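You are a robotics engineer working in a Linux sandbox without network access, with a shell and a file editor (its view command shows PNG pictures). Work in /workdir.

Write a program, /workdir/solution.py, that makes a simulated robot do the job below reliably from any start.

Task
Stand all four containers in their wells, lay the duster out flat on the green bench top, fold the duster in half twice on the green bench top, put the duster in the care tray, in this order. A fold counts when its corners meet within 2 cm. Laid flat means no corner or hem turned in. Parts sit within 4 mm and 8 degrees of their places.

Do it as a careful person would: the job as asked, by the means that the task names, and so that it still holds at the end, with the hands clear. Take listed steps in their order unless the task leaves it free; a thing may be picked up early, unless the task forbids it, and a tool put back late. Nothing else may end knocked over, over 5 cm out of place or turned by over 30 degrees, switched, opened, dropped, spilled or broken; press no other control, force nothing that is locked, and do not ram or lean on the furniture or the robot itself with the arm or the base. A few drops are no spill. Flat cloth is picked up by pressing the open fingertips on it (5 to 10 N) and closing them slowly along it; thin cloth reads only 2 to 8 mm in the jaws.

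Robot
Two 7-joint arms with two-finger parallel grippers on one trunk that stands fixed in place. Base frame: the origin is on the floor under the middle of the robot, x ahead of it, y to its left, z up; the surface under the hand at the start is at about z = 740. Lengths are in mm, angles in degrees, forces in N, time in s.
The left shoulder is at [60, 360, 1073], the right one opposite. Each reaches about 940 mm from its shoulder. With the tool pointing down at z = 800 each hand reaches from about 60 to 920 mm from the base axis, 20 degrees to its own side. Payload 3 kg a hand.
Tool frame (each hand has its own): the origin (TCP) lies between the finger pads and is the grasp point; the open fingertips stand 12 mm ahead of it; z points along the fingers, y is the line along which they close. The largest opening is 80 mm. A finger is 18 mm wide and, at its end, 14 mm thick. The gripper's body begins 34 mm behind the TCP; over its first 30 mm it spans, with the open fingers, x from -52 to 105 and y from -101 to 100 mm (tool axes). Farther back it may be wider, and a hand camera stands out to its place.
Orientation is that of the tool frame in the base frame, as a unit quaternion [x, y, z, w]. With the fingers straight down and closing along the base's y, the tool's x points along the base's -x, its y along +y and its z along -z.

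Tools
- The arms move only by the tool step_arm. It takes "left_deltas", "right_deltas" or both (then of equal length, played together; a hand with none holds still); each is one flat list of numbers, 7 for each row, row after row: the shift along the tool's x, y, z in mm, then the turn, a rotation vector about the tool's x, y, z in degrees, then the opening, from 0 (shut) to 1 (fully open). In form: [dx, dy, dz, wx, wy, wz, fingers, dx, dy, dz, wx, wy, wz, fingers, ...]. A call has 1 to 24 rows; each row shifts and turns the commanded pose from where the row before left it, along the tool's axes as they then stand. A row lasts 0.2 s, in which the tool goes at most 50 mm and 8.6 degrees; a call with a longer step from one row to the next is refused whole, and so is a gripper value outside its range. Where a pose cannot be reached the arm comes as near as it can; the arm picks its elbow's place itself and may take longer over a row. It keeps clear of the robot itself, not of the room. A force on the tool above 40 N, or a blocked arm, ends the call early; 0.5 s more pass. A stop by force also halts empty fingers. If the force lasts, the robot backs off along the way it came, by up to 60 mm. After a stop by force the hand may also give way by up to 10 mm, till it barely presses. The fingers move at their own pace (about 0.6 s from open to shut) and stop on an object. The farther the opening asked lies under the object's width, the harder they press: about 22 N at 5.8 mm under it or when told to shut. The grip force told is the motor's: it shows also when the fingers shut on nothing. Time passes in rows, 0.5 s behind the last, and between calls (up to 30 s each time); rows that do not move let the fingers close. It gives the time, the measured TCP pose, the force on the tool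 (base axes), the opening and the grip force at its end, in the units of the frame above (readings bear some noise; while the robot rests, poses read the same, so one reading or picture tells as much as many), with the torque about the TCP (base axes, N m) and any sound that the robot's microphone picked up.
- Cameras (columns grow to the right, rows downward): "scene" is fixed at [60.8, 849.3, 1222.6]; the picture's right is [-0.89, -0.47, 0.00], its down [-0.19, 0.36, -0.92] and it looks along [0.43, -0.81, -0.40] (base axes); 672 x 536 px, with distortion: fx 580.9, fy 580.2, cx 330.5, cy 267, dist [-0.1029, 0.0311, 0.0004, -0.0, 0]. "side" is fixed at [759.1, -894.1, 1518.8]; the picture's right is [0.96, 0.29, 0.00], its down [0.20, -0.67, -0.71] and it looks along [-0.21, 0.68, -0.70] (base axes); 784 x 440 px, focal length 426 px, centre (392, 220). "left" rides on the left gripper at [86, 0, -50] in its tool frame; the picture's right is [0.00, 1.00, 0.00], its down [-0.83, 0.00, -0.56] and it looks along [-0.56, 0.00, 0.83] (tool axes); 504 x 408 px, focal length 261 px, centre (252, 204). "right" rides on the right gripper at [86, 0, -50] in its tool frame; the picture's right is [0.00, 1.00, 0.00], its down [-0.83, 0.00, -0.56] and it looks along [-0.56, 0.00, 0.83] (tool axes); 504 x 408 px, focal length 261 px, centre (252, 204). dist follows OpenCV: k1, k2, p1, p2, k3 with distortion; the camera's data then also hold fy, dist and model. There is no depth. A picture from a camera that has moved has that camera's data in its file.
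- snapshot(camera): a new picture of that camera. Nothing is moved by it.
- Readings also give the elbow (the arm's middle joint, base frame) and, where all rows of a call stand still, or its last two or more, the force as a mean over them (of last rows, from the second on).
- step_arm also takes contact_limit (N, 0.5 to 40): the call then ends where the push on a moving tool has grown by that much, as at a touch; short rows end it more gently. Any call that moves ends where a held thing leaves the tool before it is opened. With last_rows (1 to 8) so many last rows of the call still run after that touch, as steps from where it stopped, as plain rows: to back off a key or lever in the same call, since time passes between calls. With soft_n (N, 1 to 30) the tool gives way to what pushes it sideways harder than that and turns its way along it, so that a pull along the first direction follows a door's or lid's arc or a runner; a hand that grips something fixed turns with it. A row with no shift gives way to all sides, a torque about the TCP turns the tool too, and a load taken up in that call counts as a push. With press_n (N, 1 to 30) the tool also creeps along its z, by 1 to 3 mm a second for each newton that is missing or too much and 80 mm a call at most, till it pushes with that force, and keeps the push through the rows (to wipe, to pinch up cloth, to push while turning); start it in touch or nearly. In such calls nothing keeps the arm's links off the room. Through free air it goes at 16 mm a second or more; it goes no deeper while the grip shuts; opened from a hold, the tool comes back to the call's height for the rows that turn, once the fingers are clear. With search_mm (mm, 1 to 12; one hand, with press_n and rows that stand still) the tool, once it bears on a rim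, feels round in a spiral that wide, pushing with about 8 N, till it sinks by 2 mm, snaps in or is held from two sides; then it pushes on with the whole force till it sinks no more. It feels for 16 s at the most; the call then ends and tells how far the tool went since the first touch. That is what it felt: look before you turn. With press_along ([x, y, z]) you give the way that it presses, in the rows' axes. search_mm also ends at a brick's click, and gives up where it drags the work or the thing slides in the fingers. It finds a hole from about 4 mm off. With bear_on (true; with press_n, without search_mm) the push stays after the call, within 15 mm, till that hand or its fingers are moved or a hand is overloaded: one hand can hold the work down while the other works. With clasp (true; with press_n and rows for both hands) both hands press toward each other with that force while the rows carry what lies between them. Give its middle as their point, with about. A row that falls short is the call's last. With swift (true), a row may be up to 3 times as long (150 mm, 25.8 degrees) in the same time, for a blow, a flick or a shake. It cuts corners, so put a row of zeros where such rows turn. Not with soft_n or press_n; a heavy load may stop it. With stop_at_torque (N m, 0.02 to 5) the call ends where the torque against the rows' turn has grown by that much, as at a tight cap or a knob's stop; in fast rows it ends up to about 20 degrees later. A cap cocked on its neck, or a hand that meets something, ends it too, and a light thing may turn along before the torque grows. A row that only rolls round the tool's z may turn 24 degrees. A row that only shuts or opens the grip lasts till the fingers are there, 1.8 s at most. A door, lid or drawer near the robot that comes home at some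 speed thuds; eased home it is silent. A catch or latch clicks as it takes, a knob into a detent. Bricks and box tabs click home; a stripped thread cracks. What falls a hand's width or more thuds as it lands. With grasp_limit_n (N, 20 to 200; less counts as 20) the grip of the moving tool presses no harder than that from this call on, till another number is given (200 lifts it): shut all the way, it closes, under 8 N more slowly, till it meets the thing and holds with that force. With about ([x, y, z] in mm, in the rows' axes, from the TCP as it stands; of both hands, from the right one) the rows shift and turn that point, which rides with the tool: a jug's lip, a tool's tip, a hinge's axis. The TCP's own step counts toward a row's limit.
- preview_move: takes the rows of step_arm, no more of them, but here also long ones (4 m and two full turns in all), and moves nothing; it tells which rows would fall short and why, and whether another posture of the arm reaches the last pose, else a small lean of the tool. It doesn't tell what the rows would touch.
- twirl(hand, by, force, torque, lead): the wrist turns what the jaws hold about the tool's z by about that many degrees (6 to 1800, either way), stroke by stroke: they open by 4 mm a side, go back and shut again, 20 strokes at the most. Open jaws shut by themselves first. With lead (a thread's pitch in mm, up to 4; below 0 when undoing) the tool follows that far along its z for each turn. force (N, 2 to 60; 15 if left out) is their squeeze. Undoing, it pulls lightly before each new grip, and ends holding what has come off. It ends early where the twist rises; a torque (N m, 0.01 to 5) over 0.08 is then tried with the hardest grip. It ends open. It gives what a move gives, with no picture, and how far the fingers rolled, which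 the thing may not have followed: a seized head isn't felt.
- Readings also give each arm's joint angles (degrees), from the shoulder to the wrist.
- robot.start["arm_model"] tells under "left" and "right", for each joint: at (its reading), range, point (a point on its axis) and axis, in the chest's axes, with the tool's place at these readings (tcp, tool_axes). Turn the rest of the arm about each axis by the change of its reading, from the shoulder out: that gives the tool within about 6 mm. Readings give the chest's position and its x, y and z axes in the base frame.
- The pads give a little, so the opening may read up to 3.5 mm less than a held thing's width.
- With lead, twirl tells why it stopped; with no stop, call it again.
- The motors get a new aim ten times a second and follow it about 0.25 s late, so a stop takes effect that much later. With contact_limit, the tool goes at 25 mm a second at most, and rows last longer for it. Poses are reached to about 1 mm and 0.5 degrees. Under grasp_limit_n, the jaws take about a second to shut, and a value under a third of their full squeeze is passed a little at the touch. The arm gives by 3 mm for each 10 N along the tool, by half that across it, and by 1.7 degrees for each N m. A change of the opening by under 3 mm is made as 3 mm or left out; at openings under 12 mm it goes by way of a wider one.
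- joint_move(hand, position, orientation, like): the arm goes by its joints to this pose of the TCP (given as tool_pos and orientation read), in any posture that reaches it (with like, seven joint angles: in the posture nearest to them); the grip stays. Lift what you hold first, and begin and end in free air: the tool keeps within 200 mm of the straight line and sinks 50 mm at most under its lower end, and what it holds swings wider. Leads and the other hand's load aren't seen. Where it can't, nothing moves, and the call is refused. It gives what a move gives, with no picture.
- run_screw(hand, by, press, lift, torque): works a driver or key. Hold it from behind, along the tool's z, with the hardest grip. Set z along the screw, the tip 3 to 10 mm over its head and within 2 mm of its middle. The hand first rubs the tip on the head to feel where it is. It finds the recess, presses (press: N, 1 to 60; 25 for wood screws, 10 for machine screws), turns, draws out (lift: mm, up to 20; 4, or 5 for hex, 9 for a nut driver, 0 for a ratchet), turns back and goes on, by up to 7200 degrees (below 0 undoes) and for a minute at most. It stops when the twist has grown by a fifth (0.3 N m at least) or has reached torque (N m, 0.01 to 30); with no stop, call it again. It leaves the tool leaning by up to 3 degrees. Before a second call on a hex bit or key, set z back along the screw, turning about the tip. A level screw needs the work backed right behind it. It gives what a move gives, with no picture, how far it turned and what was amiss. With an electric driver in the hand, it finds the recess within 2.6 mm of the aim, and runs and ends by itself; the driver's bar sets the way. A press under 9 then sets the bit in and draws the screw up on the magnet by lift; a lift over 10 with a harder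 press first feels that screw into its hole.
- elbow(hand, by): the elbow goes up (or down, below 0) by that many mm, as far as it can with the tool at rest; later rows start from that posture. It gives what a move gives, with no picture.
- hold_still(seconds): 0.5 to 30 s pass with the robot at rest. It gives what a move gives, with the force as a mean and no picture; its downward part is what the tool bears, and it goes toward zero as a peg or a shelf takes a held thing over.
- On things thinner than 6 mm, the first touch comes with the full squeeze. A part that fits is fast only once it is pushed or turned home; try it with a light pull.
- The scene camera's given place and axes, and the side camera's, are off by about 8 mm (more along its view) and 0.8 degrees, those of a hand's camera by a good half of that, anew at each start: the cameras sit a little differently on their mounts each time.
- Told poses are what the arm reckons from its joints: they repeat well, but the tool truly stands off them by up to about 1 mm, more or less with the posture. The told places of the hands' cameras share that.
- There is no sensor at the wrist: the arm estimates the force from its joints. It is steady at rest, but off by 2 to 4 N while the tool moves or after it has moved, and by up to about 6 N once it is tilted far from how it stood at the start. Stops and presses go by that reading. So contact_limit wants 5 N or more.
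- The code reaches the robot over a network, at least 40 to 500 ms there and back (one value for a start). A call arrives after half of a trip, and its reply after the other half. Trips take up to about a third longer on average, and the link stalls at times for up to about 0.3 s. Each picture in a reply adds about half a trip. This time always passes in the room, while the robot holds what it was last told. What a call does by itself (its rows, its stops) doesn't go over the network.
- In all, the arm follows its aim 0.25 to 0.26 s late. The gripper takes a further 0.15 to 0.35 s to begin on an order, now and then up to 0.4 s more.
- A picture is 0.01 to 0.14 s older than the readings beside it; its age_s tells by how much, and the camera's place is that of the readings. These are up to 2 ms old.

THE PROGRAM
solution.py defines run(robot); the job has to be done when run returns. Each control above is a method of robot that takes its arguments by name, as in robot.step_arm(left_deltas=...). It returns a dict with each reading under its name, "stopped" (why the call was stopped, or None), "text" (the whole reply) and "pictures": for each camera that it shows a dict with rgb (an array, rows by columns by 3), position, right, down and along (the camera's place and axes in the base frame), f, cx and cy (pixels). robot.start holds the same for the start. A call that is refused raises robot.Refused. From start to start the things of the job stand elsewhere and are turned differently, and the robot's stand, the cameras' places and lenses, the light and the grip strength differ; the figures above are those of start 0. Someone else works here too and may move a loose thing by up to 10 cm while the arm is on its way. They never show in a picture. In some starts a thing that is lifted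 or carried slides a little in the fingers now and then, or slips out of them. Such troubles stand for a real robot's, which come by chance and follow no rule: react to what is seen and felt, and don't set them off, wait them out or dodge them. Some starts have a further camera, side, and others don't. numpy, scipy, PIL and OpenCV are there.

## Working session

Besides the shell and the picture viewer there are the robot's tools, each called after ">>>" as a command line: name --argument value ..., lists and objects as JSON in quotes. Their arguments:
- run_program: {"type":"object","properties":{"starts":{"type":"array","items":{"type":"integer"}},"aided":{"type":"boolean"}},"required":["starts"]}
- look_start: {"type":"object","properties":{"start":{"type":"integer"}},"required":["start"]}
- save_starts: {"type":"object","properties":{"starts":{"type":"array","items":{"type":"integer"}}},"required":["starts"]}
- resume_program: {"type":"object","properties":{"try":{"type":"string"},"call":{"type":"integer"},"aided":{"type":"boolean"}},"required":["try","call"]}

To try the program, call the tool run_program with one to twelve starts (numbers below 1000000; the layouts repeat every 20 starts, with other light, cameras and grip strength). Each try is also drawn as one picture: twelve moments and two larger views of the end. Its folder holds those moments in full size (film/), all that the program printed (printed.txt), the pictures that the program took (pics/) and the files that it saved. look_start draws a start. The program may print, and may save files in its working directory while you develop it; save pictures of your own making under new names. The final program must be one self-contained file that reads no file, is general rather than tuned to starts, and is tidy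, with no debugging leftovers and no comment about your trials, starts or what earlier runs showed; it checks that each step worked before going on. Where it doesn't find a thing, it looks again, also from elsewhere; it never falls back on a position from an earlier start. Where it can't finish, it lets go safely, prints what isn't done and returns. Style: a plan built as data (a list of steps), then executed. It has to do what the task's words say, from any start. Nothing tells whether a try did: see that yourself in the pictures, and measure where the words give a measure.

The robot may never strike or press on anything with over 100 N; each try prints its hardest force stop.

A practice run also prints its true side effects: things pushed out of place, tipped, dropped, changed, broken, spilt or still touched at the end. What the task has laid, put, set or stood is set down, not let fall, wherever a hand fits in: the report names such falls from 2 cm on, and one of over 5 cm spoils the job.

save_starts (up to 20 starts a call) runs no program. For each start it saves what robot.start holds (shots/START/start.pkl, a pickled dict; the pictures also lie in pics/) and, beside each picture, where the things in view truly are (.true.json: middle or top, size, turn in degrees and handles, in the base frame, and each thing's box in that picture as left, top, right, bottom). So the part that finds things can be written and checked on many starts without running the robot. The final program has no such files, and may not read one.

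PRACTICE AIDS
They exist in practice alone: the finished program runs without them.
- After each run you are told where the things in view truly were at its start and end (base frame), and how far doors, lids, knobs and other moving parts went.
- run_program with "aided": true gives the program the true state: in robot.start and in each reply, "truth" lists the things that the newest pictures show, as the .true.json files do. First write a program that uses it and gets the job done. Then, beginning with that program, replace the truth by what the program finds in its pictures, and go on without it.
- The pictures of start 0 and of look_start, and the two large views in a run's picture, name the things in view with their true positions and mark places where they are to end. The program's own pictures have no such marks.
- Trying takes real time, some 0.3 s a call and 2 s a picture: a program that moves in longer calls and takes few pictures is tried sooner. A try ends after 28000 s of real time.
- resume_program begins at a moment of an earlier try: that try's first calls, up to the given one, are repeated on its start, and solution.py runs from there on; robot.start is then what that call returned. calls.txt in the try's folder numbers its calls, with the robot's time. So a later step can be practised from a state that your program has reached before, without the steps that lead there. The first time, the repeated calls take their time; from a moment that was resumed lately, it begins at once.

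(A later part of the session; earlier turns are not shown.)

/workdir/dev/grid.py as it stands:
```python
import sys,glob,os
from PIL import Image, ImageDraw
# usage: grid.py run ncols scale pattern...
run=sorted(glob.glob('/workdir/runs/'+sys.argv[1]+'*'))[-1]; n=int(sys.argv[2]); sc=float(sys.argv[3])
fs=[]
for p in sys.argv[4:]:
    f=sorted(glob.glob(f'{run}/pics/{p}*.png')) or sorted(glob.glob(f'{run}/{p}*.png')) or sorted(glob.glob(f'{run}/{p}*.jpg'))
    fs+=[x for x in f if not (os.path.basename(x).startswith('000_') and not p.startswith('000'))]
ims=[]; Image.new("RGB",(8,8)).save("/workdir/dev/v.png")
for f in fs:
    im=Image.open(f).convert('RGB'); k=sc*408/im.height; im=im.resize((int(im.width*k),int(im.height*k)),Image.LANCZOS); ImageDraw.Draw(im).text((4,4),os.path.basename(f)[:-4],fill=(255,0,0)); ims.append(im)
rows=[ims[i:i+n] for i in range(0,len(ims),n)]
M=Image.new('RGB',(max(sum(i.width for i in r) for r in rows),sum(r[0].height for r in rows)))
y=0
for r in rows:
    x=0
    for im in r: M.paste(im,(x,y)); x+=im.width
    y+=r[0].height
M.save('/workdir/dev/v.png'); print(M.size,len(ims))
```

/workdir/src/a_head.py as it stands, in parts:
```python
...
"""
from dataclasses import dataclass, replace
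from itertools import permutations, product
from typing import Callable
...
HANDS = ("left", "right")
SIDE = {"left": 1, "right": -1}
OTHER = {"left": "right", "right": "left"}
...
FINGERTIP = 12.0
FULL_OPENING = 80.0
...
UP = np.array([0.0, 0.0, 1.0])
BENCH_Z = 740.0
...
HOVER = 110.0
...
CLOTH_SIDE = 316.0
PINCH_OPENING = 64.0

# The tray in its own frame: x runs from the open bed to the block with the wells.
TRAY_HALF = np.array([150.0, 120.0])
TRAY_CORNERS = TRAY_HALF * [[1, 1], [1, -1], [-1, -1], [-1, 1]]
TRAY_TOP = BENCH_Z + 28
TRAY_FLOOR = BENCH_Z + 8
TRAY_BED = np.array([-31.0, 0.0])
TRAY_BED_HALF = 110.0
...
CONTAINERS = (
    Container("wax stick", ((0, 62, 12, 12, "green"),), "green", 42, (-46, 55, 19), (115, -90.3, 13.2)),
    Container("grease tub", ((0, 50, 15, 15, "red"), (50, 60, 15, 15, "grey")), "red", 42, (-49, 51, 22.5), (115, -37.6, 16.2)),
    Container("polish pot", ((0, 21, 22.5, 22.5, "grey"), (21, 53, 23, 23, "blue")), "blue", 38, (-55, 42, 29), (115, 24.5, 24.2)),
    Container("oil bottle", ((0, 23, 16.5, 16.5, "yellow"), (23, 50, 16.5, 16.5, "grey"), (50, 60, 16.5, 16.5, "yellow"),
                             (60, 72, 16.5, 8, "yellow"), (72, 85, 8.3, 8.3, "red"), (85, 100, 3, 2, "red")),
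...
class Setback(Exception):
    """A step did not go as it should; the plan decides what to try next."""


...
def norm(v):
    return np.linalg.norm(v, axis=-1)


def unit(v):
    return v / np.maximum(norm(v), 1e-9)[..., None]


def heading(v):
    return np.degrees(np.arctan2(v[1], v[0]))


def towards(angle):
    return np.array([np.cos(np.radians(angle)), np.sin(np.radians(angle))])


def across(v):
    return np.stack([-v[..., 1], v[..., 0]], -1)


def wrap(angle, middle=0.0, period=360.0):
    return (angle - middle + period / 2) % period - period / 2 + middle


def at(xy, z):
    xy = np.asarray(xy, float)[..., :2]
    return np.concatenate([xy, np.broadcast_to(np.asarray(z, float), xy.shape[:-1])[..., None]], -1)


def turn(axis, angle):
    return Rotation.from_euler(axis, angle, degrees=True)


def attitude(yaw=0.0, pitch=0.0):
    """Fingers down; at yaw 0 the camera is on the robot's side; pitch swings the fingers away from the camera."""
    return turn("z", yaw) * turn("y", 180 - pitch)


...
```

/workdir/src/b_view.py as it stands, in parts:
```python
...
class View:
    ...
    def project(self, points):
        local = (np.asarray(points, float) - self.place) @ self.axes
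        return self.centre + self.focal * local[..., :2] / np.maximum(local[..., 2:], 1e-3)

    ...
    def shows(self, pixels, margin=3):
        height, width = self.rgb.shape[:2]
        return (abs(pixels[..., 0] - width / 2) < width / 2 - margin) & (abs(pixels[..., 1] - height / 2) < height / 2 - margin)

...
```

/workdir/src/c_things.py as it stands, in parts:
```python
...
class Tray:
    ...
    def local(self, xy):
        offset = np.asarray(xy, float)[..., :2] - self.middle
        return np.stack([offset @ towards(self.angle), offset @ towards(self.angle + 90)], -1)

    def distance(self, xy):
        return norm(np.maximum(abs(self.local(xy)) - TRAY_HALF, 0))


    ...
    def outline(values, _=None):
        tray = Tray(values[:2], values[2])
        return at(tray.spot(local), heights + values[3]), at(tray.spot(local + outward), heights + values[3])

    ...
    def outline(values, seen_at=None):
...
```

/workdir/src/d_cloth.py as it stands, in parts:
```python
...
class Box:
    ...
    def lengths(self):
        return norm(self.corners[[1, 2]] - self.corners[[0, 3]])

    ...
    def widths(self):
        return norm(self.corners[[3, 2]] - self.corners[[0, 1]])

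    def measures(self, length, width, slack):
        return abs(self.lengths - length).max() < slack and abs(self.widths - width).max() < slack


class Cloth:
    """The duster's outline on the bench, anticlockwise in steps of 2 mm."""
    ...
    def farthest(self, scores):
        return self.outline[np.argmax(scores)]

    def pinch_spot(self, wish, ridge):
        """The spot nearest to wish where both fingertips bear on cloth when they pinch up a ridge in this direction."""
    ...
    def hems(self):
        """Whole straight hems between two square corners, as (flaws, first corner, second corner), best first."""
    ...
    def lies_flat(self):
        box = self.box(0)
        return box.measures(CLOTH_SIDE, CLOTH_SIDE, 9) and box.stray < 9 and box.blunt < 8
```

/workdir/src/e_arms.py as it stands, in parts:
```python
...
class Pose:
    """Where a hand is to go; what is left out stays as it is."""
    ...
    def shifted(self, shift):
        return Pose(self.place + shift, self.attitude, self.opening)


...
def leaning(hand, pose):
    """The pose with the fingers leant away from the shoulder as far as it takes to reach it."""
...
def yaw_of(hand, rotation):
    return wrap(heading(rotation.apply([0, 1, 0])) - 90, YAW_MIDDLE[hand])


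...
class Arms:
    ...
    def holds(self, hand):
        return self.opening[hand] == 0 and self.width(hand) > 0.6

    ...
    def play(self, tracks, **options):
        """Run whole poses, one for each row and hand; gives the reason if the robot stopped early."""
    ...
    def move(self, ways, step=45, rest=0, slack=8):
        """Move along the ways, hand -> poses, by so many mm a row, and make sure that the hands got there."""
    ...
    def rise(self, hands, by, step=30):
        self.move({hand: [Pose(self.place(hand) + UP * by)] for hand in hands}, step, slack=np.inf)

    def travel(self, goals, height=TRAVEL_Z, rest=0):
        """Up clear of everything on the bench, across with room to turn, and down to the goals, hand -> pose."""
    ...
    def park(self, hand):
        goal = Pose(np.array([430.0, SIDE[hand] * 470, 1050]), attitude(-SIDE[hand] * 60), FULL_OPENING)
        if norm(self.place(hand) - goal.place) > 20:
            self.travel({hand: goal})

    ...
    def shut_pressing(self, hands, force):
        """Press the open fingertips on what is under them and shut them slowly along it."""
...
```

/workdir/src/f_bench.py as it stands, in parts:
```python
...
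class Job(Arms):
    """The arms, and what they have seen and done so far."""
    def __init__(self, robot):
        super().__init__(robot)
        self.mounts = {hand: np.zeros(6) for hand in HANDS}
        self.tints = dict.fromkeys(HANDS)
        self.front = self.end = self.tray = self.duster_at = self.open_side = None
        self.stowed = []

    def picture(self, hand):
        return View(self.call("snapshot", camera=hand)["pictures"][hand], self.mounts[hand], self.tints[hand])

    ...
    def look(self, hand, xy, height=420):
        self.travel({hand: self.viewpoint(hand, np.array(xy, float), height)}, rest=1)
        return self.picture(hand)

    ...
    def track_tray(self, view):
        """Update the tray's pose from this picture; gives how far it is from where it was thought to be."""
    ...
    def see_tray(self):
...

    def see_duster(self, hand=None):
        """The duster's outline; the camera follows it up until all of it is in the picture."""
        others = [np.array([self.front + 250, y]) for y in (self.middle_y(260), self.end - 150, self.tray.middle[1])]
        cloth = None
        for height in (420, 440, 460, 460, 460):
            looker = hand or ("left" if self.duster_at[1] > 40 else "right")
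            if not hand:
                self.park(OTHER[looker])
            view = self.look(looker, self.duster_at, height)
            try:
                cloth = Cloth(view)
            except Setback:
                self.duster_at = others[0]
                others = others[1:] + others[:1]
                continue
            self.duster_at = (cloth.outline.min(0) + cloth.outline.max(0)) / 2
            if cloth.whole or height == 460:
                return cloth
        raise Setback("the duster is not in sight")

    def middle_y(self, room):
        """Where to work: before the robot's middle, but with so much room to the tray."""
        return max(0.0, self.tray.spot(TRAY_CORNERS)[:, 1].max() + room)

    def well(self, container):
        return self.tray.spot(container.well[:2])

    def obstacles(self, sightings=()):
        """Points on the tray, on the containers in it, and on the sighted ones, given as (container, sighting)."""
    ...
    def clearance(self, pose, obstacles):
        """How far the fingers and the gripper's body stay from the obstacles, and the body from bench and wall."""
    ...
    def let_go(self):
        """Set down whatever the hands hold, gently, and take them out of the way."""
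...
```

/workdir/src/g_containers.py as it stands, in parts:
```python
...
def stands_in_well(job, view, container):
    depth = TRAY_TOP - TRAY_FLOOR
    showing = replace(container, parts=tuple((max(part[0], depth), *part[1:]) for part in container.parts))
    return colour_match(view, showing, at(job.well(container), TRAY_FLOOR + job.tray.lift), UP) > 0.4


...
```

```bash
cd /workdir; cat > src/h_duster.py <<'EOF'


# ---------------------------------------------------------------- laying the duster flat

def pinch_pose(job, hand, spot, ridge):
    z = BENCH_Z + (20 if job.tray.distance(spot) > 0 else 36)
    return leaning(hand, Pose(at(spot, z), attitude(wrap(heading(ridge), -65 * SIDE[hand], 180)), PINCH_OPENING))


def can_pinch(job, spots):
    poses = {hand: pinch_pose(job, hand, *spot) for hand, spot in spots.items()}
    return all(pose.attitude.apply(-UP)[2] > 0.99 and pose.place[0] > job.front + 12 and SIDE[hand] * pose.place[1] > -260
               and job.clearance(pose, job.obstacles()) > 6 for hand, pose in poses.items())


def pinch(job, spots):
    """Pinch up a ridge of cloth with each hand, hand -> (spot, direction of the ridge), and lift it a little."""
    if not can_pinch(job, spots):
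        raise Setback("there is no room to pinch the duster there")
    poses = {hand: pinch_pose(job, hand, *spot) for hand, spot in spots.items()}
    job.travel({hand: leaning(hand, pose.shifted(UP * HOVER)) for hand, pose in poses.items()})
    job.move({hand: [pose.shifted(UP * 15), pose] for hand, pose in poses.items()}, step=30, rest=1)
    job.shut_pressing(spots, 8)
    job.rise(spots, 24, step=8)
    keep_hold(job, spots)


def keep_hold(job, hands):
    if not all(job.holds(hand) for hand in hands):
        raise Setback("the duster is not between the fingers")


def release(job, hands, opening=48):
    job.move({hand: [Pose(opening=opening)] for hand in hands}, rest=1, slack=np.inf)
    job.rise(hands, HOVER, step=25)


def abreast(middle, span, z, angle=0, tilt=0, lean=0):
    """Both hands side by side, their cameras outward; tilt swings the fingers ahead, lean toward each other."""
    return {hand: leaning(hand, Pose(at(middle + towards(angle + 90) * SIDE[hand] * span / 2, z),
                                     turn("z", angle) * turn("y", -tilt) * attitude(-90 * SIDE[hand], lean))) for hand in HANDS}


def move_abreast(job, stations, **options):
    job.move({hand: [station[hand] for station in stations] for hand in HANDS}, **options)


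def trail(job, hand):
    """Let the duster hang from one hand and draw it out along the bench, so that its lowest corner trails."""
    side = SIDE[hand]
    x = job.front + 120
    y = side * (360 - min(np.sqrt(735 ** 2 - (x - 60) ** 2), 590 if hand == "right" else 360 - job.middle_y(60, -np.inf)))
    end = np.array([x + 60, y + side * 450])
    near_tray = job.tray.distance(end) < 70
    if job.tray.distance(end) < 130:
        end[0] = min(end[0], job.well(CONTAINERS[-1])[0] - 145)
    rotation = attitude(-90 * side)
    job.go(hand, Pose(at(job.place(hand), 900)), leaning(hand, Pose(np.array([x, y, 1165]), rotation)), step=35, rest=2)
    way = [[x + 5, y + side * 30, 1130], at(end - [10, side * 70], 808 if near_tray else 800), at(end, 800 if near_tray else 785)]
    job.go(hand, *(leaning(hand, Pose(np.array(place), rotation)) for place in way), step=25)
    keep_hold(job, [hand])
    job.duster_at = end - [40, side * 200]
    return Cloth(job.look(OTHER[hand], end - [40, side * 310]))


def lay(job, way):
    """Hang the duster between the hands and draw it over the bench, away from the robot (way 1) or toward it (-1)."""
    span = norm(job.place("left") - job.place("right")) - 3
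    hem = np.array([job.front + (30 if way < 0 else CLOTH_SIDE + np.interp(job.front, (400, 490), (50, 28))), job.middle_y(260)])

    def stations(*stops):
        return [abreast(hem - [way * behind, 0], span, BENCH_Z + height) for behind, height in stops]

    job.rise(HANDS, 100)
    move_abreast(job, stations((370, 295)), step=30, rest=3)
    keep_hold(job, HANDS)
    move_abreast(job, stations((345, 270), (140, 65), (105, 45)), step=22, rest=1)
    move_abreast(job, stations((107, 32), (115, 18)), step=5, rest=1)
    job.duster_at = hem - [way * CLOTH_SIDE / 2, 0]


def smooth_off(job, way):
    """Pull the held hem out along the bench, and stroke the pinched ridges flat while letting go."""
    for force, rows, slide, openings in ((5, 8, (3, 7), (0, 0)), (6, 11, (2, 8), (0, 72))):
        shares = np.interp(range(rows), slide, (0, 1))
        job.play({hand: [replace(job.pose(hand).shifted([way * 40 * share, 0, 0]), opening=np.interp(share, (0, 1), openings))
                         for share in shares] for hand in HANDS}, press_n=force)
    release(job, HANDS, 72)


def hem_grips(job, cloth):
    """Where both hands take the best whole hem that runs across the bench, and which way to lay the duster then."""
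    for _, first, second in cloth.hems():
        along = unit(second - first)
        inward = across(along) * (PINCH_OPENING / 2 + 8)
        ends = sorted((first + along * 14 + inward, second - along * 14 + inward), key=lambda spot: -spot[1])
        spots = {hand: (cloth.pinch_spot(spot, along), along) for hand, spot in zip(HANDS, ends)}
        if abs(along[1]) > 0.55 and can_pinch(job, spots):
            return spots, -np.sign(inward[0])
    return None


def tip_grip(job, cloth):
    """A hand and where it pinches the duster at a tip that sticks out, a corner if one shows."""
    reach = norm(cloth.outline - cloth.middle) + np.random.default_rng(int(job.reading["clock"])).uniform(0, 20, len(cloth.outline))
    reach[cloth.corners()] += 40
    for tip in cloth.outline[np.argsort(-reach)[::3]]:
        ridge = unit(cloth.middle - tip)
        for hand in sorted(HANDS, key=lambda hand: -SIDE[hand] * (tip[1] - 40)):
            if can_pinch(job, {hand: (tip + ridge * 30, ridge)}):
                spots = {hand: (cloth.pinch_spot(tip + ridge * 20, ridge), ridge)}
                if can_pinch(job, spots):
                    return hand, spots
    raise Setback("there is no room to pinch the duster")


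def draw_out(job, cloth):
    """Get hold of a corner and draw the duster out along its diagonal; gives the hand, the outline and the trailing tip."""
    hand, spots = tip_grip(job, cloth)
    job.park(OTHER[hand])
    pinch(job, spots)
    for _ in range(4):
        cloth = trail(job, hand)
        held = job.place(hand)[:2]
        tip = cloth.farthest(norm(cloth.outline - held))
        if norm(tip - held) > 345:
            return hand, cloth, tip
        ridge = unit(held - tip)
        pinch(job, {OTHER[hand]: (cloth.pinch_spot(tip + ridge * 20, ridge), ridge)})
        release(job, [hand])
        job.park(hand)
        hand = OTHER[hand]
    raise Setback("no corner of the duster was found")


def bring_out_hem(job, cloth):
    """From a heap to a duster that shows a whole hem."""
    hand, cloth, tip = draw_out(job, cloth)
    other, held = OTHER[hand], job.place(hand)[:2]
    on_hems = cloth.outline[abs(norm(cloth.outline - tip) - 135) < 2]
    spot = on_hems[on_hems[:, 0].argmax()]
    ridge = unit(spot - held)
    pinch(job, {other: (cloth.pinch_spot(spot, ridge), ridge)})
    lay(job, 1)
    release(job, [other])

    cloth, held = Cloth(job.look(other, job.duster_at + [0, SIDE[other] * 110])), job.place(hand)[:2]
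    corner = cloth.farthest(-cloth.outline[:, 0] - 100 * (abs(norm(cloth.outline - held) - 295) > 40))
    ridge = unit(held - corner)
    if hem_grips(job, cloth) is None and SIDE[hand] * ridge[1] > 0.3:
        inward = across(ridge) * np.sign(across(ridge) @ (cloth.middle - corner))
        pinch(job, {other: (cloth.pinch_spot(corner + ridge * 14 + inward * 40, ridge), ridge)})
        lay(job, 1)
        release(job, HANDS)
    else:
        release(job, [hand])


def flatten(job):
    lifts = 0
    for _ in range(10):
        cloth = job.see_duster()
        if cloth.lies_flat():
            return
        grips = hem_grips(job, cloth)
        if grips and lifts < 3:
            lifts += 1
            pinch(job, grips[0])
            lay(job, grips[1])
            smooth_off(job, grips[1])
        else:
            lifts = 0
            bring_out_hem(job, cloth)
    raise Setback("the duster will not lie flat")


# ---------------------------------------------------------------- folding the duster

def see_strip(job):
    cloth = job.see_duster()
    for box in (cloth.box(0), cloth.box(90)):
        if box.measures(CLOTH_SIDE, CLOTH_SIDE / 2, 7) and box.stray < 9 and box.blunt < 9:
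            return box
    raise Unfolded("the duster is not neatly folded in half")


def see_packet(job, z=BENCH_Z + 4):
    box = job.see_duster("right", z).box(job.packet_angle)
    if not (box.measures(CLOTH_SIDE / 2 + 2, CLOTH_SIDE / 2 + 2, 13) and box.stray < 11 and box.blunt < 14):
        raise Unfolded("the duster is not neatly folded in four")
    return box


def fold_in_half(job):
    """Lift the duster by its middle line, let both halves hang over the bench's edge, and draw them back onto it."""
    cloth = job.see_duster()
    if not cloth.lies_flat():
        raise Unfolded("the duster no longer lies flat")
    near_right, far_right, far_left, near_left = cloth.box(0).corners
    ends = {"left": (near_left + far_left) / 2, "right": (near_right + far_right) / 2}
    ridge = unit(ends["left"] - ends["right"])
    pinch(job, {hand: (ends[hand] - ridge * SIDE[hand] * 13, ridge) for hand in HANDS})
    span, y = norm(job.place("left") - job.place("right")), job.middle_y(260)

    def stations(*stops):
        return [abreast(np.array([job.front + inward, y]), span, BENCH_Z + height) for inward, height in stops]

    job.rise(HANDS, BENCH_Z + 177 - job.place("left")[2])
    move_abreast(job, stations((-35, 177), (-35, 117)), step=30, rest=1)
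    keep_hold(job, HANDS)
    move_abreast(job, stations((75, 107), (175, 38), (215, 22)), step=25, rest=1)
    job.move({hand: [Pose(opening=36)] for hand in HANDS}, rest=1)
    move_abreast(job, stations((227, 70)), step=15)
    job.duster_at = np.array([job.front + 140, y])
    see_strip(job)


def slide(job, box, middle, angle, grips, z, force):
    """Slide the duster to this middle and angle under open fingertips; grips: hand -> (offset, yaw) on the duster."""
    def pose(hand, share):
        turned = box.angle + (angle - box.angle) * share
        place = at(box.middle + (middle - box.middle) * share, z) + turn("z", turned).apply(at(grips[hand][0], 0))
        return Pose(place, attitude(turned + grips[hand][1]), PINCH_OPENING)

    job.travel({hand: pose(hand, 0).shifted(UP * 90) for hand in grips})
    job.move({hand: [pose(hand, 0)] for hand in grips}, step=35, rest=1)
    job.play({hand: [pose(hand, share) for share in np.interp(range(24), (7, 23), (0, 1))] for hand in grips}, press_n=force)
    job.rise(grips, 90)
    job.duster_at = middle


def scoop(job, hands, tip_height):
    """Take the hems that overhang the bench's edge, with one finger under them; hands: hand -> (y, upright attitude)."""
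    tilt = turn("y", -SCOOP_TILT)

    def pose(hand, inward, height, width=FULL_OPENING, opening=FULL_OPENING):
        lower_fingertip = np.array([job.front + inward, hands[hand][0], BENCH_Z + height])
        return Pose(lower_fingertip + tilt.apply([width / 2, 0, FINGERTIP]), tilt * hands[hand][1], opening)

    job.move({hand: [Pose(np.array([job.front + 10, y, BENCH_Z + 110]), rotation, FULL_OPENING),
                     pose(hand, -35, 50), pose(hand, -35, -19)] for hand, (y, rotation) in hands.items()}, step=30, rest=1)
    job.move({hand: [pose(hand, -17, -19), pose(hand, -3, 2), pose(hand, 1, tip_height)] for hand in hands}, step=6, rest=1)
    for _ in range(3):
        width, rows = min(job.width(hand) for hand in hands), np.arange(11)
        closing = list(zip(np.interp(rows, (1, 9), (width, 3)), np.interp(rows, (-1, 7), (width, 0))))
        if not job.play({hand: [pose(hand, 1, tip_height, *widths) for widths in closing] for hand in hands}):
            break
    keep_hold(job, hands)


def line_up_strip(job):
    """Turn the strip to point away from the robot, its open side to the left and its near end over the edge."""
    for _ in range(5):
        box, y = see_strip(job), job.middle_y(190)
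        overhang = job.front - box.corners[[0, 3], 0].mean()
        if abs(box.angle) < 2.5 and abs(overhang - STRIP_OVERHANG) < 3 and abs(box.middle[1] - y) < 30:
            return box
        grips = {hand: (SIDE[hand] * np.array([110, 52]), -180 * (hand == "left")) for hand in HANDS}
        slide(job, box, np.array([job.front + box.lengths.mean() / 2 - STRIP_OVERHANG, y]), 0, grips, BENCH_Z + 19, 5)
    raise Setback("the folded duster could not be lined up")


def fold_again(job):
    """Take the strip's near end with both hands, carry it over, and lay it on the far end."""
    near_right, far_right, far_left, near_left = line_up_strip(job).corners
    y, span = (near_left[1] + near_right[1]) / 2, 134

    def stations(*stops):
        return [abreast(np.array([job.front + inward, y]), span, BENCH_Z + height, tilt=tilt, lean=8) for inward, height, tilt in stops]

    job.travel(abreast(np.array([job.front + 60, y]), 320, BENCH_Z + 160, lean=8))
    scoop(job, {hand: (y + SIDE[hand] * span / 2, attitude(-90 * SIDE[hand], 8)) for hand in HANDS}, 7)
    move_abreast(job, stations((10, 75, 15), (55, 110, 10), (135, 120, 0), (166, 110, 0), (196, 92, 0)), step=20, rest=1)
    keep_hold(job, HANDS)

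    corners = {}
    for hand in HANDS:
        cloth = Cloth(job.picture(hand), BENCH_Z + 3)
        corners[hand] = cloth.farthest(cloth.outline @ [1, SIDE[hand]] - 1000 * (cloth.outline[:, 0] < job.place(hand)[0] + 30))
    hem = corners["left"] - corners["right"]
    angle = heading(hem) - 90
    if abs(norm(hem) - CLOTH_SIDE / 2) > 20 or abs(angle) > 15:
        raise Unfolded("the duster's far end does not lie straight")
    middle = (corners["left"] + corners["right"]) / 2
    move_abreast(job, [abreast(middle - towards(angle) * short, span, BENCH_Z + height, angle, lean=8)
                       for short, height in ((61, 75), (39, 48), (31, 30))], step=15, rest=1)
    job.move({hand: [Pose(opening=FULL_OPENING)] for hand in HANDS}, rest=3)
    job.rise(HANDS, 90, step=20)
    move_abreast(job, [abreast(np.array([job.front + 160, y]), 320, BENCH_Z + 160, lean=8)])
    job.park("left")
    job.duster_at, job.packet_angle = middle - [CLOTH_SIDE / 4, 0], 0
    see_packet(job)


def line_up_packet(job):
    """Turn the folded duster so that the side with all four hems overhangs the bench's edge."""
    for _ in range(5):
        box, y = see_packet(job), job.middle_y(220)
        overhang = job.front - box.corners[[2, 3], 0].mean()
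        if abs(box.angle - 90) < 4 and abs(overhang - PACKET_OVERHANG) < 3.5 and abs(box.middle[1] - y) < 30:
            return box
        goal = np.array([job.front + box.widths.mean() / 2 - PACKET_OVERHANG, y])
        slide(job, box, goal, 90, {"right": (np.zeros(2), -90)}, BENCH_Z + 24, 4)
        job.packet_angle = 90
    raise Setback("the folded duster could not be lined up")


def lay_in_tray(job):
    """Take the folded duster by its hems, draw it over the tray's rim and let it down on the bed."""
    job.park("left")
    job.see_tray()
    box, offset = line_up_packet(job), 30
    y, upright = box.corners[[2, 3], 1].mean() + offset, attitude(-90)
    job.travel({"right": Pose(np.array([job.front + 10, y, BENCH_Z + 120]), upright, FULL_OPENING)})
    scoop(job, {"right": (y, upright)}, 10)

    def pose(xy, height, angle, tilt=SCOOP_TILT):
        return Pose(at(xy, BENCH_Z + height), turn("z", angle) * turn("y", -tilt) * upright)

    def over_tray(sideways, height, tilt=SCOOP_TILT):
        return pose(job.tray.spot(TRAY_BED + [-offset, sideways]), height, job.tray.angle + 90, tilt)

    job.go("right", pose([job.front, y], 60, 0), pose([job.front + 20, y - 40], 85, 25), pose([job.front + 80, y - 120], 95, 65),
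           over_tray(160, 95), step=20, rest=1)
    job.track_tray(job.picture("right"))
    job.go("right", over_tray(0, 85), over_tray(-40, 60), over_tray(-55, 38, 15), step=20, rest=1)
    keep_hold(job, ["right"])
    job.go("right", Pose(opening=56), rest=2)
    job.rise(["right"], 100, step=20)
    job.duster_at = job.tray.spot(TRAY_BED)
    box = see_packet(job, TRAY_FLOOR + 4)
    if abs(job.tray.local(box.corners) - TRAY_BED).max() > TRAY_BED_HALF:
        raise Unfolded("the duster does not lie within the tray")


def withdraw(job):
    view = job.see_tray()
    astray = [container.name for container in CONTAINERS if not stands_in_well(job, view, container)]
    for hand in HANDS:
        job.park(hand)
    if astray:
        raise Setback("not seen in the wells: " + ", ".join(astray))
EOF
cat > src/i_plan.py <<'EOF'


# ---------------------------------------------------------------- the plan

@dataclass(frozen=True)
class Step:
    what: str
    do: Callable            # does the step and checks it; raises Setback if it did not work
    tries: int = 4


FLATTEN = Step("lay the duster flat", flatten, 20)
PLAN = [
    Step("survey the bench", survey, 2),
    *(Step(f"stand the {container.name} in its well", partial(stow, container=container), 6) for container in CONTAINERS),
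    FLATTEN,
    Step("fold the duster in half", fold_in_half, 6),
    Step("fold the duster in half again", fold_again, 6),
    Step("put the duster in the tray", lay_in_tray, 5),
    Step("check the wells and take the hands away", withdraw, 1),
]


def run(robot):
    job, setbacks, index = Job(robot), Counter(), 0
    while index < len(PLAN):
        step = PLAN[index]
        try:
            step.do(job)
            print(f"done: {step.what}")
            index += 1
        except (Setback, robot.Refused) as trouble:
            print(f"setback in '{step.what}': {trouble}")
            with suppress(Setback, robot.Refused):
                job.let_go()
            setbacks[step] += 1
            if setbacks[step] >= step.tries:
                print("not done: " + "; ".join(step.what for step in PLAN[index:]))
                return
            if isinstance(trouble, Unfolded):
                index = PLAN.index(FLATTEN)
EOF
python3 - <<'EOF'
p='/workdir/src/a_head.py'; s=open(p).read()
s=s.replace('''from dataclasses import dataclass, replace
''','''from collections import Counter
from contextlib import suppress
from dataclasses import dataclass, replace
from functools import partial
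''')
s=s.replace('''PINCH_OPENING = 64.0
''','''PINCH_OPENING = 64.0
SCOOP_TILT = 20.0
STRIP_OVERHANG = 17.0
PACKET_OVERHANG = 20.0
''')
s=s.replace('''    """A step did not go as it should; the plan decides what to try next."""
''','''    """A step did not go as it should and is to be tried again."""


class Unfolded(Setback):
    """The duster has lost its shape and has to be laid flat anew."""
''')
open(p,'w').write(s)
p='/workdir/src/f_bench.py'; s=open(p).read()
s=s.replace('self.open_side','self.packet_angle').replace('def see_duster(self, hand=None):','def see_duster(self, hand=None, z=BENCH_Z + 2):').replace('cloth = Cloth(view)','cloth = Cloth(view, z)')
s=s.replace('def middle_y(self, room):','def middle_y(self, room, least=0.0):').replace('max(0.0, self.tray.spot','max(least, self.tray.spot')
open(p,'w').write(s)
EOF
cat > dev/tail.py <<'EOF'


# ================================================================ DEV TAIL
import os, json, time, traceback, pickle, sys
from PIL import Image
np.set_printoptions(precision=1, suppress=True, linewidth=220)
_LOG = open("log.txt", "a", buffering=1); _J = [None]; _T = {}; _T0 = time.time(); _last = {}
FULL = {'wax stick': 'wax stick', 'grease tub': 'grease tub', 'polish pot': 'metal polish pot', 'oil bottle': 'light oil bottle'}
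def log(*a): print(f"{_J[0].reading.get('clock', 0):5.0f} #{_last.get('n', 0)}", *a, file=_LOG)
def _wrap(owner, name, after=None, before=None):
    f = owner[name] if isinstance(owner, dict) else getattr(owner, name)
    def g(*a, **k):
        if before: before(*a, **k)
        r = f(*a, **k)
        if after:
            try: after(r, *a, **k)
            except Exception as e: log("logerr", name, repr(e))
        return r
    owner.__setitem__(name, g) if isinstance(owner, dict) else setattr(owner, name, g)
G = globals()
def _call(r, job, tool, **k):
    _last['n'] = _last.get('n', 0) + 1
    for t in r.get('truth') or []: _T[t['name'] + ('_top' if 'top' in t else '')] = t
    if r.get('stopped') and 'as much as was asked' not in r['stopped']: log('  STOP', r['stopped'][:110], job.place('left'), job.place('right'))
    if 'search_mm' in k: log('  search', r['text'][:260].replace('\n', ' '))
    if r.get('sound'): log('  sound', r['sound'])
    if time.time() - _T0 > LIMIT: raise KeyboardInterrupt
_wrap(Arms, 'call', _call)
_wrap(Job, '__init__', lambda r, job, robot: _J.__setitem__(0, job))
def dtruth():
    d = _T.get('duster')
    if not d: return ''
    C = np.array(d['own_corners']); s = norm(C - np.roll(C, -1, 0))
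    return f"T {' '.join('(%d,%d,%d)' % tuple(c) for c in C - [0, 0, 740])} sides {s.round()} max {norm(C[:, None] - C).max():.0f} open {d['lies_open']} top {d['top_z'] - 740:.0f}"
_n = [0]
def plan_picture(view, cloth, tag):
    c = (cloth.outline.min(0) + cloth.outline.max(0)) / 2
    X, Y = np.meshgrid(c[0] + np.arange(220, -220, -1.), c[1] + np.arange(220, -220, -1.), indexing='ij')
    uv = view.project(at(np.stack([X, Y], -1), 742)).astype(np.float32)
    im = cv2.remap(view.rgb, uv[..., 0] - .5, uv[..., 1] - .5, cv2.INTER_LINEAR).clip(0, 255).astype(np.uint8)
    px = lambda q: (int(round(c[1] + 220 - q[1])), int(round(c[0] + 220 - q[0])))
    for k in cloth.corners(): cv2.circle(im, px(cloth.outline[k]), 6, (0, 0, 255), 1)
    if 'duster' in _T:
        for i, q in enumerate(_T['duster']['own_corners']): cv2.circle(im, px(q), 2, (255, 0, 0), -1)
    _n[0] += 1; cv2.putText(im, f"{_n[0]} {tag} t{_J[0].reading['clock']:.0f}", (4, 434), 0, .6, (255, 255, 255), 1)
    Image.fromarray(im).save(f"d{_n[0]:02d}.png")
def _cloth(r, cloth, view, z=742):
    tag = [f.name for f in traceback.extract_stack() if f.name not in ('g', '_cloth', '__init__', 'see_duster')][-1]
    plan_picture(view, cloth, tag); b = cloth.box(0)
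    pickle.dump(cloth.outline, open(f"o{_n[0]:02d}.pkl", "wb"))
    log(f"cloth {_n[0]} {tag} whole {int(cloth.whole)} area {cloth.area / 316 ** 2:.2f} L {b.lengths} W {b.widths} ang {b.angle:.1f} stray {b.stray:.1f} blunt {b.blunt:.1f} hems {[round(h[0]) for h in cloth.hems()]} near {b.corners[[0, 3], 0] - _J[0].front}", dtruth())
_wrap(Cloth, '__init__', _cloth)
def _survey(job):
    log('survey front %.1f end %.1f wall %.1f' % (job.front, job.end, job.wall), 'tray', job.tray.middle, round(job.tray.angle, 2), 'T', _T.get('care tray', {}).get('centre'), 'mounts', *[m.round(2).tolist() for m in job.mounts.values()])
def _sight(r, job, view, c):
    t = _T.get(FULL[c.name], {})
    if r: log(f"  sight {c.name} {r.foot} {'' if r.stands else 'LYING %.0f' % heading(r.axis)} {r.match:.2f} T {t.get('centre')} {t.get('tilt') or ''}")
    else: log('  sight', c.name, 'none', t.get('centre'))
_wrap(G, 'sight', _sight)
_wrap(G, 'pick_up', lambda r, job, g, c, s: log('  picked w', job.width(g.hand)), lambda job, g, c, s: log('pick', c.name, g.hand, g.pose.place, 'yaw %.0f' % yaw_of(g.hand, g.pose.attitude), 'setpitch', g.pitch, g.stands, 'merit %.0f' % g.merit))
_wrap(G, 'set_down', lambda r, job, h, p: log('  set down', p.place, 'yaw %.0f' % yaw_of(h, p.attitude)))
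def _held(r, job, view, c):
    t = _T.get(FULL[c.name], {})
    log('  held foot-tcp', r[0] - job.place('right'), 'axis', r[1].round(3).tolist(), 'mid', r[0] + r[1] * c.height / 2, 'T', t.get('centre'), t.get('tilt'), 'well', job.well(c), 'lift %.1f' % job.tray.lift)
_wrap(G, 'held_pose', _held)
_wrap(Arms, 'touch', lambda r, job, h, s, f=6: log('  touch', r, job.place(h), job.reading[h + '_contact_force']))
_wrap(G, 'stands_in_well', lambda r, job, v, c: log('  in well', c.name, r, _T.get(FULL[c.name], {}).get('centre'), _T.get(FULL[c.name], {}).get('tilt'), 'tray', _T.get('care tray', {}).get('centre')))
_wrap(G, 'pinch', lambda r, job, s: log('  pinched', [job.width(h) for h in s]), lambda job, s: log('pinch', {h: (q.round().tolist(), round(heading(r))) for h, (q, r) in s.items()}))
_wrap(G, 'lay', None, lambda job, way: log('lay', way, 'span %.0f' % norm(job.place('left') - job.place('right'))))
_wrap(G, 'scoop', lambda r, job, hs, t: log('  scooped', [job.width(h) for h in hs]))
_wrap(G, 'slide', None, lambda job, box, m, a, *r: log('slide', box.middle, round(box.angle, 1), '->', m, a))
_print = print
def print(*a, **k):
    if k: return _print(*a, **k)
    log('==', *a)
    if not a[0].startswith('done'): _print(f"{_J[0].reading['clock']:.0f}", a[0][:130])
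def _state(job):
    with open('state.pkl', 'ab') as f: pickle.dump((_last['n'], {k: getattr(job, k) for k in ('mounts', 'tints', 'front', 'end', 'wall', 'duster_at', 'packet_angle')}, (job.tray.middle, job.tray.angle), len(job.stowed)), f)
for _i, _s in enumerate(PLAN):
    def _do(job, f=_s.do, i=_i):
        f(job)
        if i == 0: _survey(job)
        _state(job)
    object.__setattr__(_s, 'do', _do)
_run = run
def run(robot):
    try: _run(robot)
    except KeyboardInterrupt: _print('TIME')
    except Exception: log(traceback.format_exc()); _print(traceback.format_exc()[-500:])
    _print(f"end {_J[0].reading['clock']:.0f}s real {time.time() - _T0:.0f}s cpu {time.process_time():.0f}")
LIMIT = 3000
EOF
cat > dev/build.sh <<'EOF'
#!/bin/bash
# build.sh [final | extra dev code]
cd /workdir; cat src/[a-z]_*.py > solution.py
if [ "$1" != final ]; then cat dev/tail.py >> solution.py; echo "$1" >> solution.py; fi
python3 -m py_compile solution.py && wc -l solution.py
EOF
chmod +x dev/build.sh; dev/build.sh "del PLAN[5:]"; python3 -m pyflakes solution.py 2>&1 | head
```

```text
1552 solution.py
python3.13: No module named pyflakes
```

>>> run_program --starts '[3,11]' --aided true

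```text
start 3: the program ran to its end; ended at 379 s after 201 calls; force stops 0; side effects: none; picture: runs/062_start3/film.png
truly, at the start (base frame, mm): light oil bottle middle [431.0, 213.0, 790.0], turned 125.0 degrees; metal polish pot middle [565.0, 245.0, 766.0], turned 54.0 degrees; grease tub middle [511.0, 173.0, 770.0], turned 51.0 degrees; wax stick middle [492.0, 292.0, 771.0], turned 92.0 degrees; duster middle [537.0, -42.0, 763.0], its own corners [[534.0, -47.0, 741.0], [532.0, 65.0, 741.0], [566.0, -43.0, 794.0], [541.0, -186.0, 741.0]], 20% lying open; green bench top top [610.0, -35.0, 740.0], turned 90.0 degrees; care tray top [504.0, -350.0, 748.0], turned 90.0 degrees; light switch rocker middle [884.0, 250.0, 1193.0], turned to 7.0 degrees (shut -7.0, open 7.0); care tray middle [535.0, -350.0, 754.0], turned -90.0 degrees
truly, at the end (base frame, mm): light oil bottle middle [431.0, 213.0, 790.0], turned 125.0 degrees; metal polish pot middle [565.0, 245.0, 766.0], turned 54.0 degrees; grease tub middle [511.0, 173.0, 770.0], turned 51.0 degrees; wax stick middle [629.0, 1.0, 771.0], turned 165.0 degrees; duster middle [537.0, -42.0, 763.0], its own corners [[534.0, -47.0, 741.0], [532.0, 65.0, 741.0], [566.0, -43.0, 794.0], [541.0, -186.0, 741.0]], 20% lying open; green bench top top [610.0, -35.0, 740.0], turned 90.0 degrees; care tray top [504.0, -350.0, 748.0], turned 90.0 degrees; care tray middle [535.0, -350.0, 754.0], turned -90.0 degrees
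truly, parts that move: light switch rocker turns from -7 (shut) to 7 (open) degrees: 7 at the start, 7 to 7 on the way, 7 at the end; door lever turns from 0 (shut) to 40 (open) degrees: -0 at the start, -0 to -0 on the way, -0 at the end
112 setback in 'stand the wax stick in its well': the tray is not in sight
167 setback in 'stand the wax stick in its well': the tray is not in sight
220 setback in 'stand the wax stick in its well': the tray is not in sight
272 setback in 'stand the wax stick in its well': the tray is not in sight
325 setback in 'stand the wax stick in its well': the tray is not in sight
375 setback in 'stand the wax stick in its well': the tray is not in sight
379 not done: stand the wax stick in its well; stand the grease tub in its well; stand the polish pot in its well; stand the oil bottl
end 379s real 621s cpu 15

start 11: the program ran to its end; ended at 350 s after 205 calls; force stops 0; side effects: none; picture: runs/062_start11/film.png
truly, at the start (base frame, mm): light oil bottle middle [458.0, 221.0, 790.0], turned 30.0 degrees; metal polish pot middle [669.0, 98.0, 766.0], turned 154.0 degrees; grease tub middle [362.0, 103.0, 770.0], turned 163.0 degrees; wax stick middle [516.0, 335.0, 771.0], turned 111.0 degrees; duster middle [474.0, -82.0, 761.0], its own corners [[478.0, -98.0, 741.0], [426.0, 14.0, 745.0], [416.0, -124.0, 751.0], [545.0, -225.0, 741.0]], 27% lying open; green bench top top [510.0, -85.0, 740.0], turned 90.0 degrees; care tray top [404.0, -400.0, 748.0], turned 90.0 degrees; light switch rocker middle [784.0, 200.0, 1193.0], turned to 7.0 degrees (shut -7.0, open 7.0); care tray middle [435.0, -400.0, 754.0], turned -90.0 degrees
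truly, at the end (base frame, mm): light oil bottle middle [458.0, 221.0, 790.0], turned 30.0 degrees; metal polish pot middle [669.0, 98.0, 766.0], turned 154.0 degrees; grease tub middle [445.0, 57.0, 770.0], turned 164.0 degrees; wax stick middle [550.0, -491.0, 779.0], turned -143.0 degrees; duster middle [474.0, -82.0, 761.0], its own corners [[478.0, -98.0, 741.0], [426.0, 14.0, 745.0], [416.0, -124.0, 751.0], [545.0, -225.0, 741.0]], 27% lying open; green bench top top [510.0, -85.0, 740.0], turned 90.0 degrees; care tray top [404.0, -400.0, 748.0], turned 90.0 degrees; care tray middle [435.0, -400.0, 754.0], turned -90.0 degrees
truly, parts that move: light switch rocker turns from -7 (shut) to 7 (open) degrees: 7 at the start, 7 to 7 on the way, 7 at the end
115 setback in 'stand the grease tub in its well': the fingers missed the grease tub
161 setback in 'stand the grease tub in its well': the tray is not in sight
207 setback in 'stand the grease tub in its well': the tray is not in sight
254 setback in 'stand the grease tub in its well': the tray is not in sight
301 setback in 'stand the grease tub in its well': the tray is not in sight
347 setback in 'stand the grease tub in its well': the tray is not in sight
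350 not done: stand the grease tub in its well; stand the polish pot in its well; stand the oil bottle in its well
end 350s real 589s cpu 16
```

```bash
cd /workdir; head -32 runs/062_start3/log.txt | cut -c1-230; echo; head -48 runs/062_start11/log.txt | cut -c1-230; ls runs/062_start11/pics | head -80 | grep png | tr '\n' ' '
```

```text
   32 #25 survey front 338.8 end 439.5 wall 875.0 tray [ 538.1 -353.1] 0.23 T [535.0, -350.0, 754.0] mounts [1.2, -2.26, -3.79, -0.01, 0.11, -0.4] [-1.51, -6.12, 1.6, -0.25, 0.5, -0.3]
   32 #25 == done: survey the bench
   40 #28   sight wax stick [490.1 291.8 740. ]  0.95 T [492.0, 292.0, 771.0] 
   40 #28   sight grease tub [508.3 172.4 740. ]  0.85 T [511.0, 173.0, 770.0] 
   40 #28   sight polish pot [563. 245. 740.]  0.94 T [565.0, 245.0, 766.0] 
   40 #28   sight oil bottle [429.1 213.  740. ]  0.78 T [431.0, 213.0, 790.0] 
   40 #28 pick wax stick left [490.1 291.8 782. ] yaw -105 setpitch 0 True merit 18
   45 #30   sight wax stick [490.8 291.  740. ]  0.94 T [492.0, 292.0, 771.0] 
   51 #32   touch False [491.1 290.5 782.5] [2.9, 0.4, -1.1]
   55 #34   picked w 23.0
   62 #37   touch True [628.2  -0.2 782.4] [1.6, -1.0, 1.5]
   66 #39   set down [628.8  -0.  782. ] yaw -30
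   68 #41   sight wax stick [626.1  -1.  740. ]  0.96 T [628.0, 0.0, 771.0] 
   68 #41   sight grease tub [508.2 172.4 740. ]  0.83 T [511.0, 173.0, 770.0] 
   68 #41   sight polish pot [563.1 244.9 740. ]  0.95 T [565.0, 245.0, 766.0] 
   68 #41   sight oil bottle [429.4 213.1 740. ]  0.78 T [431.0, 213.0, 790.0] 
   68 #41 pick wax stick right [626.1  -1.  782. ] yaw 30 setpitch 0 True merit 32
   76 #44   sight wax stick [627.3  -0.8 740. ]  0.90 T [628.0, 0.0, 771.0] 
   81 #46   touch False [626.8  -1.4 780.9] [-1.9, -0.2, 1.0]
   85 #48   picked w 22.9
   88 #50   held foot-tcp [  0.2   3.8 -40.6] axis [-0.004, -0.085, 0.996] mid [ 652.9 -441.5  895. ] T [653.0, -441.0, 895.0] 0 well [ 650.9 -440.2] lift -1.2
   93 #54   held foot-tcp [  0.2   3.4 -40.8] axis [-0.005, -0.046, 0.999] mid [ 651.4 -438.5  894.7] T [652.0, -439.0, 894.0] 1 well [ 650.9 -440.9] lift -0.3
   98 #58   held foot-tcp [  0.    3.6 -41. ] axis [-0.001, -0.034, 0.999] mid [ 651.  -438.7  894.2] T [651.0, -440.0, 894.0] 0 well [ 650.9 -440.4] lift -1.2
  108 #63   touch True [627.2  -0.7 781.1] [-0.2, 0.1, 0.2]
  112 #65   set down [627.3  -0.8 782. ] yaw 30
  112 #65 == setback in 'stand the wax stick in its well': the tray is not in sight
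  119 #68   sight wax stick [626.9  -0.2 740. ]  0.95 T [628.0, 0.0, 771.0] 
  119 #68   sight grease tub [508.5 172.4 740. ]  0.85 T [511.0, 173.0, 770.0] 
  119 #68   sight polish pot [563.2 245.2 740. ]  0.94 T [565.0, 245.0, 766.0] 
  119 #68   sight oil bottle [429.3 213.  740. ]  0.79 T [431.0, 213.0, 790.0] 
  119 #68 pick wax stick right [626.9  -0.2 782. ] yaw 30 setpitch 0 True merit 32
  128 #71   sight wax stick [627.3  -0.6 740. ]  0.90 T [628.0, 0.0, 771.0] 

   27 #25 survey front 238.8 end 388.9 wall 778.2 tray [ 434.8 -400. ] -0.02 T [435.0, -400.0, 754.0] mounts [0.05, -2.37, 1.14, 0.09, 0.39, -0.44] [-2.45, 1.72, -8.37, 0.13, 0.09, 0.17]
   27 #25 == done: survey the bench
   35 #28   sight wax stick [514.5 333.7 740. ]  0.96 T [516.0, 335.0, 771.0] 
   35 #28   sight grease tub [360.3 101.4 740. ]  0.83 T [362.0, 103.0, 770.0] 
   35 #28   sight polish pot [668.1  96.7 740. ]  0.95 T [669.0, 98.0, 766.0] 
   35 #28   sight oil bottle [457.5 218.9 740. ]  0.71 T [458.0, 221.0, 790.0] 
   35 #28 pick wax stick left [514.5 333.7 782. ] yaw -75 setpitch 0 True merit 19
   38 #30   sight wax stick [515.1 335.1 740. ]  0.92 T [516.0, 335.0, 771.0] 
   43 #32   touch False [515.8 334.7 781.9] [-0.6, -0.3, 0.0]
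   46 #34   picked w 23.0
   52 #37   touch True [508.3  60.7 781.8] [0.3, -0.1, 1.3]
   56 #39   set down [508.8  60.  782. ] yaw -45
   58 #41   sight wax stick [507.5  60.1 740. ]  0.96 T [508.0, 61.0, 771.0] 
   58 #41   sight grease tub [360.1 101.7 740. ]  0.83 T [362.0, 103.0, 770.0] 
   58 #41   sight polish pot [667.7  97.1 740. ]  0.96 T [669.0, 98.0, 766.0] 
   58 #41   sight oil bottle [457.3 219.3 740. ]  0.70 T [458.0, 221.0, 790.0] 
   58 #41 pick wax stick right [507.5  60.1 782. ] yaw 15 setpitch 0 True merit 32
   65 #44   sight wax stick [507.5  61.7 740. ]  0.93 T [508.0, 61.0, 771.0] 
   69 #46   touch False [508.5  62.2 782.1] [1.9, 0.6, 0.5]
   73 #48   picked w 23.1
   76 #50   held foot-tcp [ -0.6   5.7 -46.3] axis [-0.0, -0.126, 0.992] mid [ 548.4 -489.7  889.2] T [548.0, -492.0, 895.0] 0 well [ 550.8 -489.2] lift -2.6
   78 #52   held foot-tcp [ -0.7  -1.9 -45.9] axis [-0.005, -0.015, 1.0] mid [ 550.6 -490.5  822.8] T [551.0, -490.0, 827.0] 7 well [ 550.7 -490.3] lift 0.7
   82 #54   touch True [ 551.3 -488.4  808.4] [2.4, -1.3, 0.6]
   88 #55   STOP stopped in row 6 (right hand): it sank and bears again, or is held from two sides; the commanded pose is now t [ 428.9  469.4 1050.2] [ 550.4 -486.5  790.7]
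   88 #55   search clock: 88.2 left_tool_pos: [428.9, 469.4, 1050.2] left_orientation: [0.498, 0.867, 0.0, -0.003] left_contact_force: [-0.6, 0.0, -0.7] left_mean force: [-0.22, 0.76, -0.95] left_ft_torque: [0.09, -0.18, 0.04] lef
   95 #59   in well wax stick True [550.0, -491.0, 779.0] 0 tray [435.0, -400.0, 754.0]
   95 #59 == done: stand the wax stick in its well
  100 #62   sight grease tub [360.1 101.6 740. ]  0.83 T [362.0, 103.0, 770.0] 
  100 #62   sight polish pot [667.8  96.9 740. ]  0.96 T [669.0, 98.0, 766.0] 
  100 #62   sight oil bottle [457.3 219.  740. ]  0.72 T [458.0, 221.0, 790.0] 
  100 #62 pick grease tub right [360.1 101.6 782. ] yaw 30 setpitch 0 True merit 32
  106 #65   sight grease tub [361.6 103.4 740. ]  0.91 T [362.0, 103.0, 770.0] 
  111 #67   touch False [361.2 104.6 782.3] [0.7, 0.3, 0.0]
  115 #69 == setback in 'stand the grease tub in its well': the fingers missed the grease tub
  122 #72   sight grease tub [442.8  50.5 740. ]  0.87 T [445.0, 53.0, 770.0] 
  122 #72   sight polish pot [668.  97. 740.]  0.95 T [669.0, 98.0, 766.0] 
  122 #72   sight oil bottle [457.4 219.2 740. ]  0.70 T [458.0, 221.0, 790.0] 
  122 #72 pick grease tub right [442.8  50.5 782. ] yaw 30 setpitch 0 True merit 32
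  128 #75   sight grease tub [443.9  52.8 740. ]  0.90 T [445.0, 53.0, 770.0] 
  133 #77   touch False [443.2  53.4 782.9] [0.2, -1.8, 0.8]
  137 #79   picked w 28.9
  140 #81   held foot-tcp [ -0.2   1.2 -43.5] axis [0.0, 0.017, 1.0] mid [ 549.5 -435.9  891.2] T [550.0, -437.0, 891.0] 0 well [ 550.4 -437.8] lift -0.9
  144 #85   held foot-tcp [ -0.3   1.1 -43. ] axis [0.001, 0.013, 1.0] mid [ 549.9 -436.3  891.7] T [550.0, -437.0, 891.0] 0 well [ 550.4 -437.8] lift -0.8
  149 #89   held foot-tcp [ -0.6   1.1 -43.2] axis [0.001, 0.016, 1.0] mid [ 550.  -435.9  890.7] T [550.0, -437.0, 891.0] 0 well [ 550.6 -437.1] lift -2.5
  158 #94   touch True [444.3  53.  783.4] [0.6, -1.0, 3.2]
  161 #96   set down [443.9  52.8 782. ] yaw 30
  161 #96 == setback in 'stand the grease tub in its well': the tray is not in sight
  167 #99   sight grease tub [442.9  51.1 740. ]  0.86 T [445.0, 53.0, 770.0] 
000_left.png 000_right.png 000_scene.png 000_side.png 002_left.png 003_right.png 005_left.png 006_right.png 009_left.png 010_right.png 012_left.png 013_right.png 016_left.png 017_right.png 019_left.png 020_right.png 024_left.png 025_right.png 028_left.png 029_right.png 033_left.png 036_left.png 050_left.png 054_right.png 062_right.png 064_right.png 074_right.png 077_left.png 081_right.png 090_left.png 094_right.png 101_right.png 104_right.png 106_right.png 108_right.png 110_right.png 113_right.png 122_left.png 126_right.png 133_right.png 
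```

```bash
cd /workdir; sed -n 44,62p runs/062_start3/calls.txt | cut -c1-150; ls runs/062_start3/pics | grep png | head -36 | tr '\n' ' '; cat runs/062_start3/pics/$(ls runs/062_start3/pics | grep json | sed -n 30p) | head -c 700; df -h /workdir | tail -1
```

```text
44 75.9 s snapshot
45 77.5 s step_arm
46 81.2 s step_arm
47 83.1 s step_arm
48 85.0 s step_arm
49 88.2 s step_arm
50 88.5 s snapshot
51 90.8 s step_arm
52 91.1 s snapshot
53 93.3 s step_arm
54 93.7 s snapshot
55 95.9 s step_arm
56 96.2 s snapshot
57 98.4 s step_arm
58 98.7 s snapshot
59 100.9 s step_arm
60 101.3 s snapshot
61 104.6 s step_arm
62 106.2 s step_arm
000_left.png 000_right.png 000_scene.png 000_side.png 002_left.png 003_right.png 006_left.png 007_right.png 009_left.png 010_right.png 013_left.png 014_right.png 016_left.png 017_right.png 020_left.png 021_right.png 025_left.png 026_right.png 029_left.png 030_right.png 034_left.png 037_left.png 051_left.png 055_right.png 064_right.png 066_right.png 069_right.png 071_right.png 074_right.png 076_right.png 087_left.png 091_right.png 098_right.png 101_right.png 103_right.png 105_right.png {"position": [651.6, -526.7, 886.0], "right": [-0.9999, -0.0111, 0.0028], "down": [-0.008, 0.8474, 0.5309], "along": [-0.0082, 0.5309, -0.8474], "f": 261.3, "cx": 252.0, "cy": 204.0, "age_s": 0.128}/dev/vda        252G  2.2G   79G   3% /
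```

```bash
cd /workdir; python3 dev/grid.py 062_start3 3 1.0 007 064 066 069 071 076
```

```text
(1512, 816) 6
```

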